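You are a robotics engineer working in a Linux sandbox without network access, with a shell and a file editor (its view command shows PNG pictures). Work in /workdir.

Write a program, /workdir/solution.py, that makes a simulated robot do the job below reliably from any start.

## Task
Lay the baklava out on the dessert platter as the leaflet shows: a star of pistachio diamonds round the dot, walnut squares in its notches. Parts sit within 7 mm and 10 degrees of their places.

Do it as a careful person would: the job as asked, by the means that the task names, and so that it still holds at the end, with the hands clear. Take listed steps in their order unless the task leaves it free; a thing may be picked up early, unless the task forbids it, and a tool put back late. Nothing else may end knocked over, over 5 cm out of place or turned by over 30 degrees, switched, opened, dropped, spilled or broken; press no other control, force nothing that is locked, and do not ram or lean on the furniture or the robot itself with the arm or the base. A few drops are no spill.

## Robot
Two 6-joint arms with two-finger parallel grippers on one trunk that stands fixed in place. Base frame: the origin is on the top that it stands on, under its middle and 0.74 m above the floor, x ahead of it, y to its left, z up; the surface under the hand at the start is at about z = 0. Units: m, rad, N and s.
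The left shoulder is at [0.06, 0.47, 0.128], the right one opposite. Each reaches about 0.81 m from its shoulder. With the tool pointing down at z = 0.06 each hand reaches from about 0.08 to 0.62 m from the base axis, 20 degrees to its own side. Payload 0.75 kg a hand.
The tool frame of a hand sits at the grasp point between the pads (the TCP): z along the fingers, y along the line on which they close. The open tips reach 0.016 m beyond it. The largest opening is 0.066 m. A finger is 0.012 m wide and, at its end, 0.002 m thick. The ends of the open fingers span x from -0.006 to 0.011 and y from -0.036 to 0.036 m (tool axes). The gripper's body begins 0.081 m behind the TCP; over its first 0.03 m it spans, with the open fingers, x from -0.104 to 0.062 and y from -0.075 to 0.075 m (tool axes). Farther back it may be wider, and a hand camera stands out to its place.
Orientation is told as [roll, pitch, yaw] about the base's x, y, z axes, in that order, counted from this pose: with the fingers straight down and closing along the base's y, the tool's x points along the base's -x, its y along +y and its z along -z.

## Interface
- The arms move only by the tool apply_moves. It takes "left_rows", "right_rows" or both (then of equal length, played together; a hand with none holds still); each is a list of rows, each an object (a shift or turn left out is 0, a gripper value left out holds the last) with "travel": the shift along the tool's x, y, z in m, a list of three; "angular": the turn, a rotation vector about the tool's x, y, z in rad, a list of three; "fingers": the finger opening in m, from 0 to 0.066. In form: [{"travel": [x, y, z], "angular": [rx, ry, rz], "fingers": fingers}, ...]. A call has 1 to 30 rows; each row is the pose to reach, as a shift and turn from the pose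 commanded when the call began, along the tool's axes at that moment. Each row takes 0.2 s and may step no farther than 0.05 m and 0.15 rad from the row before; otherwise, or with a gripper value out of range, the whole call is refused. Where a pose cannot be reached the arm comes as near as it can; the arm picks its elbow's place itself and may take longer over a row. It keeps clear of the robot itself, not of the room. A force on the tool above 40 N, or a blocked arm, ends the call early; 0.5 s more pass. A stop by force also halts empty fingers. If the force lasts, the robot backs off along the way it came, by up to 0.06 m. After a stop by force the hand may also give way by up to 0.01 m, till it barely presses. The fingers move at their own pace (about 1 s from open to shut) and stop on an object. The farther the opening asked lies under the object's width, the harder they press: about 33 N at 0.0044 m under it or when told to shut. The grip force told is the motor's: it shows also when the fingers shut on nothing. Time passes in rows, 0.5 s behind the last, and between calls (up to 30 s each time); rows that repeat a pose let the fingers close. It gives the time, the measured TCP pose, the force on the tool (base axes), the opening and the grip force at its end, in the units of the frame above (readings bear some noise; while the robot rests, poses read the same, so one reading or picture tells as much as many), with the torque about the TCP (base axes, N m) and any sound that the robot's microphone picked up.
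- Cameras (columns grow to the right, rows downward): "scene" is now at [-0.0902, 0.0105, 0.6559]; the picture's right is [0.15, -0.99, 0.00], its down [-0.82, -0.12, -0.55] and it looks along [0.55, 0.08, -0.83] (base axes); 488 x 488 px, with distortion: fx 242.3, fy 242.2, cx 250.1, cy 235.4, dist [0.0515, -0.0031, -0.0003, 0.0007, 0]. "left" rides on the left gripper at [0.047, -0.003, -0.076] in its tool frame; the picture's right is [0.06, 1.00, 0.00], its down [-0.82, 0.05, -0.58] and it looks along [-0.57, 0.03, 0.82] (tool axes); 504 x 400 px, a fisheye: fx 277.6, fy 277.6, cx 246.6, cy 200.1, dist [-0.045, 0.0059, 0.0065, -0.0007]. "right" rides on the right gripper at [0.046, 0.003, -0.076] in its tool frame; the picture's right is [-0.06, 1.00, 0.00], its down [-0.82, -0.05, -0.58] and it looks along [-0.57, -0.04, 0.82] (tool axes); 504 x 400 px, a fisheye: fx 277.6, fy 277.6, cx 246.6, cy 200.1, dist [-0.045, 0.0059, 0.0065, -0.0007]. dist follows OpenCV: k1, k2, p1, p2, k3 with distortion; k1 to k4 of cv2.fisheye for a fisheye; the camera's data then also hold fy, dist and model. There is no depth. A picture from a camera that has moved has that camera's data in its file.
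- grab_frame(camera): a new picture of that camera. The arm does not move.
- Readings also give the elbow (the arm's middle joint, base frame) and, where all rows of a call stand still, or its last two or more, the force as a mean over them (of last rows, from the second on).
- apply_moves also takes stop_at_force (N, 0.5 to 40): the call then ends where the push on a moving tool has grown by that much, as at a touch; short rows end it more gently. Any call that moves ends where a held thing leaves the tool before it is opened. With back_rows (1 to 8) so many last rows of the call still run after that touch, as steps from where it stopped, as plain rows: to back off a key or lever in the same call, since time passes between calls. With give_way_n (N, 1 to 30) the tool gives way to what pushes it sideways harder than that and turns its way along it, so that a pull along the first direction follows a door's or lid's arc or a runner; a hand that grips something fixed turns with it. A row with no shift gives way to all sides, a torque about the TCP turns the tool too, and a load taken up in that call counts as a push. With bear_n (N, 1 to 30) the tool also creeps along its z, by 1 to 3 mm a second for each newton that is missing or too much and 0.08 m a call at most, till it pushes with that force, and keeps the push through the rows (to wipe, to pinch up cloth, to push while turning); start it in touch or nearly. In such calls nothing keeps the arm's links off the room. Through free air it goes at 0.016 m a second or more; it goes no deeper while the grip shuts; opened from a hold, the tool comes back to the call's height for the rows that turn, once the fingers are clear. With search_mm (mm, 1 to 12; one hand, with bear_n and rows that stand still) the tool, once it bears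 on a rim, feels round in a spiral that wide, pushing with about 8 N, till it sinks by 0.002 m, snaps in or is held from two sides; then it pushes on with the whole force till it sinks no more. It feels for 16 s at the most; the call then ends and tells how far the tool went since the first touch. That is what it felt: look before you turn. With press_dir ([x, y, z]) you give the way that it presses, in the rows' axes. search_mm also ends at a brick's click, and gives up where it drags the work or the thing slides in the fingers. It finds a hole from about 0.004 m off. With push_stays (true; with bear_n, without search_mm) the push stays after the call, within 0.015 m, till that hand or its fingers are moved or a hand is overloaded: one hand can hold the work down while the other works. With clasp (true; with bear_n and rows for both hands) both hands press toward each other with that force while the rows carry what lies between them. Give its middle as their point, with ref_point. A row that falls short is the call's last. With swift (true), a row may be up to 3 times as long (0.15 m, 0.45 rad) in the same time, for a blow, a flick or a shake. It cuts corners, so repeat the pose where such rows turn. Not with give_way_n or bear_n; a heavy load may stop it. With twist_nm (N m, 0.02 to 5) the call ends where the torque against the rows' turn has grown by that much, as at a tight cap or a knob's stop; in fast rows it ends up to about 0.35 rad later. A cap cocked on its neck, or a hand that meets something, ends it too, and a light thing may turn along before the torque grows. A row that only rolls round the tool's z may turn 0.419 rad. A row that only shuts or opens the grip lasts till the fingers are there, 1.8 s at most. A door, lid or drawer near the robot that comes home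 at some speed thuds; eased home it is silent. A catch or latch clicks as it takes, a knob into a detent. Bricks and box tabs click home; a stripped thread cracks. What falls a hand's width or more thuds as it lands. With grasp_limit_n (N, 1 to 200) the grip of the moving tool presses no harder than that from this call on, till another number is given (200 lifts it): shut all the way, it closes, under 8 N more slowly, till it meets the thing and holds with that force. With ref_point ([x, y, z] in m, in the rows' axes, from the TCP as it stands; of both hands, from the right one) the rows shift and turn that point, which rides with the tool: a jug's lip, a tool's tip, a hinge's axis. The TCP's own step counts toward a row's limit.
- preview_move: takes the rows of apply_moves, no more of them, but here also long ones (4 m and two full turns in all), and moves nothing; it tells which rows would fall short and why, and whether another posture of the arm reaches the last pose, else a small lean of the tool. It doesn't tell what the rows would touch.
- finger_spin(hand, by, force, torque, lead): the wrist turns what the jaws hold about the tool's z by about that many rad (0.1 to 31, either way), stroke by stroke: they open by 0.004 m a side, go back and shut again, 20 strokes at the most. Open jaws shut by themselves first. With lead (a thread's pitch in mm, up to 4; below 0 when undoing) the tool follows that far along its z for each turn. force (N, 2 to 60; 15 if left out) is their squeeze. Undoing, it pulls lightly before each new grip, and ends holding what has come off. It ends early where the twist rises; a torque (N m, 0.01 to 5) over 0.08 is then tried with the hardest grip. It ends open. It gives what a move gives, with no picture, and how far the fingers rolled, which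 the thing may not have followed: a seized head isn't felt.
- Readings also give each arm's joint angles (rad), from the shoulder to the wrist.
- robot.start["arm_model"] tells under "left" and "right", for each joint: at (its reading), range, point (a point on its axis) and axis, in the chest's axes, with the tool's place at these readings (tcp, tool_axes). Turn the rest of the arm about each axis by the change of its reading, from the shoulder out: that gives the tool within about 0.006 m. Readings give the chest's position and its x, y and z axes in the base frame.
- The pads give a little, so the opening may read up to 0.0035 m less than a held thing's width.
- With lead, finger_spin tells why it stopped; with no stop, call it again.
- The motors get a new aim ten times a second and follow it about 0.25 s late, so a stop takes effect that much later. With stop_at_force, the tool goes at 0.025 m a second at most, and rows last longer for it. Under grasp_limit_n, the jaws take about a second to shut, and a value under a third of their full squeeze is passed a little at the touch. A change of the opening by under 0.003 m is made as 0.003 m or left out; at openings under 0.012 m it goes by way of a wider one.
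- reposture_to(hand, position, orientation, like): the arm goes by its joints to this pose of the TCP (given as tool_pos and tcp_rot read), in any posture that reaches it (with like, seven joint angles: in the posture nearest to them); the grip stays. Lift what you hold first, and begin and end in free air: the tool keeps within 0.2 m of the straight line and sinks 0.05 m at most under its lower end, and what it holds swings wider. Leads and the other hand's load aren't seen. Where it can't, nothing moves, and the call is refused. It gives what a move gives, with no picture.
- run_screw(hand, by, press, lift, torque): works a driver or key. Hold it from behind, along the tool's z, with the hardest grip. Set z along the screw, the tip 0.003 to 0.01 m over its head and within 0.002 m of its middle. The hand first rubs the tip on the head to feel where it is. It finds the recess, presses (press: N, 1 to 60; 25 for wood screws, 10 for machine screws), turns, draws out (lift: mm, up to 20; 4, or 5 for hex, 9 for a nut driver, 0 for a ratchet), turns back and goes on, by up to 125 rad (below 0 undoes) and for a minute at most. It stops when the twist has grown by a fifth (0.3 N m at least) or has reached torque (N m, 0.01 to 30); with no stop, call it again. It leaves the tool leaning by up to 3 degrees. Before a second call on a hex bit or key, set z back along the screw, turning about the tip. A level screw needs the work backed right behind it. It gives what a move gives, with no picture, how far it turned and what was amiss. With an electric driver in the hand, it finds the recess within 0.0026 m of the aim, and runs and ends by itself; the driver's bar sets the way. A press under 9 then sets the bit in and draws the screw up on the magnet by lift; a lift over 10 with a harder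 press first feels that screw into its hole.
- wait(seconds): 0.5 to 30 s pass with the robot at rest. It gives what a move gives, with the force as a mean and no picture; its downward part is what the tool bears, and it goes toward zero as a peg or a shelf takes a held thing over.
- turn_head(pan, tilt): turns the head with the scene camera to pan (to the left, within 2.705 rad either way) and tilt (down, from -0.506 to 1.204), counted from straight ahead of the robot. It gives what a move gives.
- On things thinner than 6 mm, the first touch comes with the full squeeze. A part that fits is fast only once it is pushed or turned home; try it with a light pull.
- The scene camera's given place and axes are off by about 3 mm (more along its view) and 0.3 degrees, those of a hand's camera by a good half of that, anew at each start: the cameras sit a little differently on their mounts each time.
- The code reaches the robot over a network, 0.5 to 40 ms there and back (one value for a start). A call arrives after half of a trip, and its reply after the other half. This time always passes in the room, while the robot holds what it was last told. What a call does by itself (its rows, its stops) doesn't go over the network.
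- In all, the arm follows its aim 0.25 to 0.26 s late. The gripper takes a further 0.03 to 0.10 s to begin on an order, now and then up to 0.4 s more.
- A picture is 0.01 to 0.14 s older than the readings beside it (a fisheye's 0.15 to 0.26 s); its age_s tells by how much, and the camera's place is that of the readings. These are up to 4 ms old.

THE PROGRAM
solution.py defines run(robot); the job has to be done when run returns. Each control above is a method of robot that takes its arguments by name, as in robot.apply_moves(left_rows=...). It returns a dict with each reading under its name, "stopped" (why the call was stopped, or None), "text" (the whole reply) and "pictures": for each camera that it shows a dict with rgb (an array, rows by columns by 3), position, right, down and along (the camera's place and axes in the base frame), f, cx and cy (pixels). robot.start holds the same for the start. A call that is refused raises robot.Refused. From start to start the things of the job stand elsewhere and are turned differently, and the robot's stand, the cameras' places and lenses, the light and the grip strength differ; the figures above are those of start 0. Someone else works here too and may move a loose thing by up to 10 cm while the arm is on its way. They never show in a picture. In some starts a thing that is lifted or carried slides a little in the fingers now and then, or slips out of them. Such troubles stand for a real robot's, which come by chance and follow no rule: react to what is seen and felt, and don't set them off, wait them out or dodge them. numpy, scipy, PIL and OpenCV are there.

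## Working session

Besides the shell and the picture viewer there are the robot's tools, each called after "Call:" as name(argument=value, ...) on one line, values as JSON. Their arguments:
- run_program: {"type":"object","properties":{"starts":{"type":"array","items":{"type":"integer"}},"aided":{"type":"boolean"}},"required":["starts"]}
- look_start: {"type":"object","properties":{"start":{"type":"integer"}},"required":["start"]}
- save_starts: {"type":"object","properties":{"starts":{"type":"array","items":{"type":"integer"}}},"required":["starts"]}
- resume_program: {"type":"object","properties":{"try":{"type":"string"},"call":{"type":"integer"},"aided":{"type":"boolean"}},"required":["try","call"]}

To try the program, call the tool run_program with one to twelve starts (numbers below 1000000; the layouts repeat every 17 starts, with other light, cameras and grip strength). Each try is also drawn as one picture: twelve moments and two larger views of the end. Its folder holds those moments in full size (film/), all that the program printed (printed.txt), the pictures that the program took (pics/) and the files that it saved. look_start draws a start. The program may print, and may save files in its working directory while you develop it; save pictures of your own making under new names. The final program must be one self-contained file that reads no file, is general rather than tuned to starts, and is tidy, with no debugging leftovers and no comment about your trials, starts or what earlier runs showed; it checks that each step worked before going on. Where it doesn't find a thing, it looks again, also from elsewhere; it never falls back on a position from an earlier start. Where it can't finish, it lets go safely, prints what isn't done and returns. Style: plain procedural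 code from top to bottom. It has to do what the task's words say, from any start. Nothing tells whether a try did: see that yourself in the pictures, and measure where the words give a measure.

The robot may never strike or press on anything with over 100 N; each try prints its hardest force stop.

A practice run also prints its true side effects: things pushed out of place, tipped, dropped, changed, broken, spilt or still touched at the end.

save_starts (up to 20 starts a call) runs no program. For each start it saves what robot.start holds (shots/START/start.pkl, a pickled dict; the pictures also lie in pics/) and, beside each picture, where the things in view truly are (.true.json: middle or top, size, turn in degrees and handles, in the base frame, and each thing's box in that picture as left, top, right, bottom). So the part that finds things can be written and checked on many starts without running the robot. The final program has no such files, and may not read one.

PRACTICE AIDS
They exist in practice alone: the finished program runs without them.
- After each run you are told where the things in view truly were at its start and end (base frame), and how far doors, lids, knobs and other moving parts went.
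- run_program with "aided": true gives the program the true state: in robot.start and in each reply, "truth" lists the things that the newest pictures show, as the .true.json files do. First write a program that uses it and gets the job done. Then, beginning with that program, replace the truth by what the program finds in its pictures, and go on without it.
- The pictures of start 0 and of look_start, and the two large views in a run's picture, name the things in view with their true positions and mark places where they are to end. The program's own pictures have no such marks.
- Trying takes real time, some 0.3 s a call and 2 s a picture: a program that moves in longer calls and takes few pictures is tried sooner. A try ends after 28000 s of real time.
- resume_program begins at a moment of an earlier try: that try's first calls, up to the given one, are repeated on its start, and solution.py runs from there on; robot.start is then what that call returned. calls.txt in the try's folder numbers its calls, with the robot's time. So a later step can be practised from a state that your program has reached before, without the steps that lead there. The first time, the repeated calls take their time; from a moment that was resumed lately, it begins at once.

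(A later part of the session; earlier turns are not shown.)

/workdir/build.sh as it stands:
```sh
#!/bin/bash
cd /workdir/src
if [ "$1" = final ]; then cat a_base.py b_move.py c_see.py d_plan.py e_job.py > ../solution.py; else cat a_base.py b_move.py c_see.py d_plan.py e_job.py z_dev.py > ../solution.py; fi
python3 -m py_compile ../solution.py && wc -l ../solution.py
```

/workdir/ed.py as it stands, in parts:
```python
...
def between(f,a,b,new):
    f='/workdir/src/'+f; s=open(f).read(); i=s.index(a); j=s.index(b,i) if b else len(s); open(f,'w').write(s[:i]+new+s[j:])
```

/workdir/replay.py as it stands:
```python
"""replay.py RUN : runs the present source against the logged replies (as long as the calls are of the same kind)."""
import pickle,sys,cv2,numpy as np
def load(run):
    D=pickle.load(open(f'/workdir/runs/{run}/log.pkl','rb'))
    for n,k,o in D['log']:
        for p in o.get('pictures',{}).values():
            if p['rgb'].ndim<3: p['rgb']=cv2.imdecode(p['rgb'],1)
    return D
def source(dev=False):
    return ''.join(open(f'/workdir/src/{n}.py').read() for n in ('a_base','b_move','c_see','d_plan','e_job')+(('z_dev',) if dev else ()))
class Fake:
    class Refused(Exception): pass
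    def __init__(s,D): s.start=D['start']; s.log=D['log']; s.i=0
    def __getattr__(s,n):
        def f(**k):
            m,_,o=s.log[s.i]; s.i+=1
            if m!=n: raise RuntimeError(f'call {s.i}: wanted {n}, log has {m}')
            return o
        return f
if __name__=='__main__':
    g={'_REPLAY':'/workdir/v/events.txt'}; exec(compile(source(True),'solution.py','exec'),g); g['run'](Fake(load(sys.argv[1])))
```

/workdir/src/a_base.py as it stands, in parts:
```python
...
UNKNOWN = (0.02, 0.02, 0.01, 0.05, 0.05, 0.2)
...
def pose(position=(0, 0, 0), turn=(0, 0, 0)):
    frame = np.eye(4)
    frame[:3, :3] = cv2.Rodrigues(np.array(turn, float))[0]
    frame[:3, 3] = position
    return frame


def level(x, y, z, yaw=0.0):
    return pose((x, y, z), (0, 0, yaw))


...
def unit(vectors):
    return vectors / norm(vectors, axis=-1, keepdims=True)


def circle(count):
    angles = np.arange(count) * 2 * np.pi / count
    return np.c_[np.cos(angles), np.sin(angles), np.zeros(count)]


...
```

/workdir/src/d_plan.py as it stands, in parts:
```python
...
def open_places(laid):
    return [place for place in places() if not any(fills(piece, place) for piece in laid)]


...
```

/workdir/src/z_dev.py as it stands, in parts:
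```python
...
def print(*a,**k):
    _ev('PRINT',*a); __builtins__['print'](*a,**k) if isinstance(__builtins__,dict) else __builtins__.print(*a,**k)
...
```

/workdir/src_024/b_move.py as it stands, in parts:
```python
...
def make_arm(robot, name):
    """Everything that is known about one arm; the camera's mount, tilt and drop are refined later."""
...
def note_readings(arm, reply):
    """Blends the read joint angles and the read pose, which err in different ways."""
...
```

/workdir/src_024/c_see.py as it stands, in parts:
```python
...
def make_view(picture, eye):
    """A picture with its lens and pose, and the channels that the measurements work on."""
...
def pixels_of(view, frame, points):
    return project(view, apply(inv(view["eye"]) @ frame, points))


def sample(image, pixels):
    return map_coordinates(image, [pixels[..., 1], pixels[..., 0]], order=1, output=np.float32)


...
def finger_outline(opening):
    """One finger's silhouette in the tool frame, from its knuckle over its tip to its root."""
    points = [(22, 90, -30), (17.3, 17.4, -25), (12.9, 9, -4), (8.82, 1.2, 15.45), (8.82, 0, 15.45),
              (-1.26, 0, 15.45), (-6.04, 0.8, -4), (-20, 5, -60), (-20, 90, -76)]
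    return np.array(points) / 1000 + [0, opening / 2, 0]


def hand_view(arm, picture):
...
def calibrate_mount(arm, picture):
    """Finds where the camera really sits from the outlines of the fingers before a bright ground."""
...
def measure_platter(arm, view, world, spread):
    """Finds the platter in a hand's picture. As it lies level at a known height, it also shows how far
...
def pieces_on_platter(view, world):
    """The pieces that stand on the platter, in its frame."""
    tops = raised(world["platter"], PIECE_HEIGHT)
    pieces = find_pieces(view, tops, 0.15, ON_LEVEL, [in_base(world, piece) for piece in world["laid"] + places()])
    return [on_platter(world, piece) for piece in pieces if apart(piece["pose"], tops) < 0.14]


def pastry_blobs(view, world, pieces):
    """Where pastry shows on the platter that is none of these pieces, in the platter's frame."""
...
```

View /workdir/v/a.png

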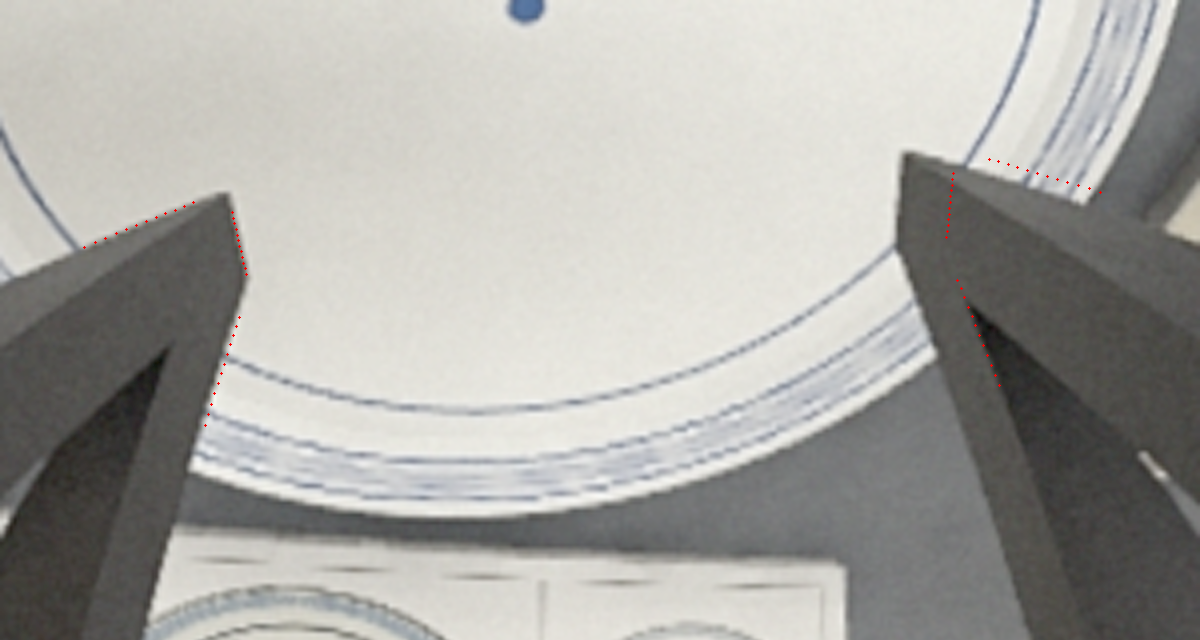

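```bash
cd /workdir && cp -r src src_026 && python3 - <<'E'
from ed import *
between('c_see.py','def calibrate_mount(','# ---------------------------------------------------------------- pieces','''def calibrate_mount(arm, picture):
    """Finds where the camera really sits from the outlines of the fingers before a bright ground:
    first on a grid of shifts, then from the edges near the best of them."""
    view = make_view(picture, arm["mount"])
    light = np.log(np.maximum(view["red"], view["blue"]) + 40)
    points = finger_outline(arm["opening"])
    spots, outward = [], []
    for side in (1, -1):
        for first, last in points[[[2, 3], [4, 5], [5, 6]]] * [1, side, 1]:
            spots.append(first + np.linspace(0.2, 0.85, 12)[:, None] * (last - first))
            pixels = pixels_of(view, pose(), spots[-1])
            outward += [unit((pixels[-1] - pixels[0])[::-1] * [-side, side])] * 12
    spots, outward = np.vstack(spots), np.array(outward)

    grid = np.mgrid[-10:11, -10:11, -10:11].reshape(3, -1).T * 0.0015
    pixels = pixels_of(view, pose(), spots - grid[:, None])
    shift = grid[(sample(light, pixels + 3 * outward) - sample(light, pixels - 3 * outward)).sum(1).argmax()]
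    for window in (6, 4, 2.5, 2):
        offsets = np.linspace(-window, window, 81)
        pixels, *moved = [pixels_of(view, pose(), spots - shift - 0.001 * axis) for axis in np.eye(4, 3, -1)]
        profile = sample(light, pixels[:, None] + offsets[:, None] * outward[:, None])
        step = gaussian_filter1d(profile, 28 / window, order=1, mode="nearest") * 40 / window
        good = step.max(1) > 0.08
        slopes = ((moved - pixels) * outward).sum(2).T[good] / 0.001
        misses, change = offsets[step.argmax(1)][good], np.zeros(3)
        for _ in range(8):
            weighted = slopes.T / (1 + ((misses - slopes @ change) / (window / 4)) ** 2)
            change = np.linalg.solve(weighted @ slopes + 5e4 * np.eye(3), weighted @ misses - 5e4 * shift)
        shift = shift + change
    if (abs(misses - slopes @ change) < 0.5).sum() < 40:
        return False
    arm["mount"] = pose(shift) @ arm["mount"]
    return True


''')
E
cat > mkcal.py <<'E'
from replay import *
import glob,re,os
exec(source()); out=[]
for d in sorted(glob.glob('runs/02[346]_*')):
    if not os.path.exists(d+'/log.pkl'): continue
    D=pickle.load(open(d+'/log.pkl','rb')); rb=Fake(D)
    for l in open(d+'/events.txt'):
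        m=re.match(r'(\d+) calibrate_mount (\w+) (\w+) (.*)',l)
        if m:
            p=dict(D['log'][int(m[1])-1][2]['pictures'][m[2]]); p['rgb']=cv2.imdecode(p['rgb'],1) if p['rgb'].ndim<3 else p['rgb']
            a=make_arm(rb,m[2]); out.append(dict(run=d[5:],hand=m[2],ok=m[3]=='True',old=eval(m[4]),p=p,mount=a['mount'],opening=0.066))
pickle.dump(out,open('v/cal.pkl','wb')); print(len(out),[(o['run'],o['hand']) for o in out if not o['ok']])
E
python3 mkcal.py; cat > e15.py <<'E'
from replay import *
import time
src=source().replace("    if (abs(misses - slopes @ change) < 0.5).sum() < 40:","    DBG[:]=[(abs(misses - slopes @ change) < 0.5).sum(),len(misses)]\n    if (abs(misses - slopes @ change) < 0.5).sum() < 40:")
DBG=[]; exec(src); np.set_printoptions(precision=1,suppress=True,linewidth=200); rng=np.random.default_rng(0)
R=[];S=[];N=[];bad=0;t=time.time()
for c in pickle.load(open('v/cal.pkl','rb')):
    a=dict(mount=c['mount'],opening=c['opening']); ok=calibrate_mount(a,c['p']); m=a['mount'][:3,3]*1000; N.append(DBG[0]); s=m-c['mount'][:3,3]*1000; S.append(s)
    if c['ok']: R.append(norm(m-c['old']))
    if not ok or not c['ok'] or R[-1]>0.3 or DBG[0]<50: print(c['run'],c['hand'],ok,DBG,s,m-c['old'])
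    for k in range(3):
        b=dict(mount=pose(rng.uniform(-0.012,0.012,3))@a['mount'],opening=c['opening']); ok2=calibrate_mount(b,c['p'])
        if not ok2 or norm(b['mount'][:3,3]*1000-m)>0.4: bad+=1; print('  perturbed',c['run'],c['hand'],ok2,DBG,b['mount'][:3,3]*1000-m)
print('vs old',np.percentile(R,[50,90,100]),'count',np.percentile(N,[0,5,50]),'shift sd',np.std(S,0),'max',np.abs(S).max(0),'bad',bad,time.time()-t)
E
python3 e15.py
```

```text
72 [('026_start48', 'right'), ('026_start48', 'right'), ('026_start48', 'right'), ('026_start48', 'right')]
026_start48 right True [np.int64(72), 72] [ 2.   3.1 -5.8] [ 2.   3.1 -5.9]
026_start48 right True [np.int64(72), 72] [ 2.   3.1 -5.9] [ 2.   3.1 -5.9]
026_start48 right True [np.int64(72), 72] [ 2.   3.1 -5.9] [ 2.   3.1 -5.9]
026_start48 right True [np.int64(72), 72] [ 2.   3.1 -5.9] [ 2.   3.1 -5.9]
vs old [0.1 0.2 0.2] count [55.  65.1 72. ] shift sd [1.8 1.3 2.2] max [6.4 3.1 5.9] bad 0 37.21090769767761
```

```bash
cd /workdir && cat > e16.py <<'E'
from replay import *
import glob,re,os,copy,collections
exec(source()); np.set_printoptions(precision=1,suppress=True,linewidth=200); rng=np.random.default_rng(0)
n=collections.Counter(); T=[]; G=[]
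for d in sorted(glob.glob('runs/02[346]_*'))[int(sys.argv[1])::2]:
    D=pickle.load(open(d+'/log.pkl','rb')); rb=Fake(D); ev=open(d+'/events.txt').read().split('\n')
    for l,l2 in zip(ev,ev[1:]):
        m=re.match(r'(\d+) calibrate_mount (\w+) True',l); m2=re.match(r'\d+ measure_platter \w+ True (\[.*?\]) yaw (\S+)',l2)
        if m and m2:
            i=int(m[1]); p=dict(D['log'][i-1][2]['pictures'][m[2]]); p['rgb']=cv2.imdecode(p['rgb'],1)
            a=make_arm(rb,m[2]); note_readings(a,D['log'][i-2][2]); calibrate_mount(a,p)
            w={'platter':level(*np.array(eval(m2[1]))/1000,np.radians(float(m2[2])))}
            v=hand_view(a,p); assert measure_platter(a,v,w,UNKNOWN); T.append([*np.degrees(a['tilt'][:2]),a['drop']*1000])
            px=pixels_of(v,w['platter'],0.05*circle(40)); G.append([np.median(sample(v[k],px)) for k in ('golden','red','blue')])
            for deg in (7,10,13):
                b=copy.deepcopy(a); t=rng.uniform(0,6.28); b['tilt']+=np.radians(deg)*np.array([np.cos(t),np.sin(t),0]); b['drop']+=rng.uniform(-.012,.012)
                w2={'platter':pose((*rng.normal(0,0.008,2),0))@w['platter']}; ok=measure_platter(b,hand_view(b,p),w2,UNKNOWN)
                n[deg,'none' if not ok else 'ok' if norm(b['tilt']-a['tilt'])<0.02 else 'WRONG']+=1
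T=np.array(T); print(sorted(n.items()),'tilt max',norm(T[:,:2],axis=1).max(),'sd',T.std(0),'mean',T.mean(0)); np.set_printoptions(precision=2); print(np.percentile(G,[0,10,50,90,100],axis=0).T)
E
(python3 e16.py 0 > v/o1.txt 2>&1 & python3 e16.py 1 > v/o2.txt 2>&1; wait); cat v/o1.txt v/o2.txt
```

```text
[((7, 'ok'), 36), ((10, 'ok'), 36), ((13, 'WRONG'), 2), ((13, 'ok'), 34)] tilt max 5.87678017194249 sd [2.8 1.2 2.2] mean [-0.6  0.2  0.4]
[[ -0.07   0.     0.05   0.1    0.19]
 [197.48 210.69 232.71 251.57 254.62]
 [184.54 197.99 218.19 238.4  254.82]]
[((7, 'ok'), 32), ((10, 'ok'), 32), ((13, 'WRONG'), 3), ((13, 'ok'), 29)] tilt max 4.694326808444726 sd [1.9 1.4 1.8] mean [0.2 0.4 0.8]
[[  0.     0.05   0.08   0.13   0.15]
 [200.99 211.79 238.32 253.97 254.91]
 [185.54 194.87 216.35 232.12 254.31]]
```

```bash
cd /workdir && cat > e17.py <<'E'
from replay import *
import glob,re,os,copy,collections
exec(source()); np.set_printoptions(precision=1,suppress=True,linewidth=200); rng=np.random.default_rng(0)
for d in sorted(glob.glob('runs/026_*'))[int(sys.argv[1])::2]:
    D=pickle.load(open(d+'/log.pkl','rb')); rb=Fake(D); ev=open(d+'/events.txt').read().split('\n')
    M=[m for m in (re.match(r'(\d+) measure_platter (\w+) True (\[.*?\]) yaw (\S+) tilt (\[.*?\]) drop (\S+)',l) for l in ev) if m]
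    if not M: continue
    m=M[-1]; i=int(m[1]); p=dict(D['log'][i-1][2]['pictures'][m[2]]); rgb=cv2.imdecode(p['rgb'],1).astype('f4')
    a=make_arm(rb,m[2]); note_readings(a,D['log'][i-2][2]); a['tilt'][:2]=np.radians(eval(m[5])); a['drop']=float(m[6])/1000
    a['mount'][:3,3]=np.array(eval([l for l in ev if f'calibrate_mount {m[2]} True' in l][0].split('True')[1]))/1000
    out=[]
    for name,g,blur,noise in (('as is',(1,1,1),0,0),('warm',(1.05,1,.88),0,0),('cold',(.9,1,1.1),0,0),('dark',(.7,.7,.7),0,0),('bright',(1.2,1.2,1.2),0,0),('blur',(1,1,1),0.8,0),('grain',(1,1,1),0,5)):
        im=cv2.GaussianBlur(rgb,(0,0),blur) if blur else rgb
        p['rgb']=np.clip(im*g+rng.normal(0,noise,rgb.shape),0,255).astype('u1'); b=copy.deepcopy(a); v=hand_view(b,p)
        w={'platter':level(*np.array(eval(m[3]))/1000,np.radians(float(m[4]))),'laid':[]}
        if not measure_platter(b,v,w,UNKNOWN): out.append(name+' NOPLATTER'); continue
        P=pieces_on_platter(v,w); B=pastry_blobs(v,w,P); out.append(f'{name} {16-len(open_places(P))}/{len(P)}/{len(B)}')
    print(d[9:],' | '.join(out))
E
(python3 e17.py 0 > v/o1.txt 2>&1 & python3 e17.py 1 > v/o2.txt 2>&1; wait); cat v/o1.txt v/o2.txt
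```

```text
start35 as is 15/15/1 | warm 14/14/2 | cold 15/15/1 | dark 16/16/0 | bright 14/14/2 | blur 16/16/0 | grain 15/15/1
start38 as is 16/16/0 | warm 16/16/0 | cold 16/16/0 | dark 16/16/0 | bright 16/16/0 | blur 16/16/0 | grain 13/13/2
start40 as is 16/16/0 | warm 16/16/0 | cold 16/16/0 | dark 16/16/0 | bright 16/16/0 | blur 16/16/0 | grain 16/16/0
start42 as is 15/15/0 | warm 15/15/0 | cold 16/16/0 | dark 15/15/0 | bright 14/14/0 | blur 16/16/0 | grain 15/15/0
start45 as is 16/16/0 | warm 16/16/0 | cold 16/16/0 | dark 16/16/0 | bright 16/16/0 | blur 16/16/0 | grain 16/16/0
start37 as is 16/16/0 | warm 16/16/0 | cold 16/16/0 | dark 16/16/0 | bright 16/16/0 | blur 16/16/0 | grain 16/16/0
start39 as is 16/16/0 | warm 16/16/0 | cold 16/16/0 | dark 16/16/0 | bright 16/16/0 | blur 16/16/0 | grain 16/16/0
start41 as is 16/16/0 | warm 16/16/0 | cold 16/16/0 | dark 16/16/0 | bright 16/16/0 | blur 16/16/0 | grain 16/16/0
start44 as is 16/16/0 | warm 16/16/0 | cold 16/16/0 | dark 16/16/0 | bright 16/16/0 | blur 16/16/0 | grain 16/16/0
start47 as is 16/16/0 | warm 16/16/0 | cold 16/16/0 | dark 16/16/0 | bright 16/16/0 | blur 16/16/0 | grain 16/16/0
start50 as is 16/16/0 | warm 16/16/0 | cold 16/16/0 | dark 16/16/0 | bright 15/15/1 | blur 16/16/0 | grain 16/16/0
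```

```bash
cd /workdir && ./build.sh && awk 'length>120{print FILENAME": "FNR}' src/[a-e]*.py
```

```text
1557 ../solution.py
```

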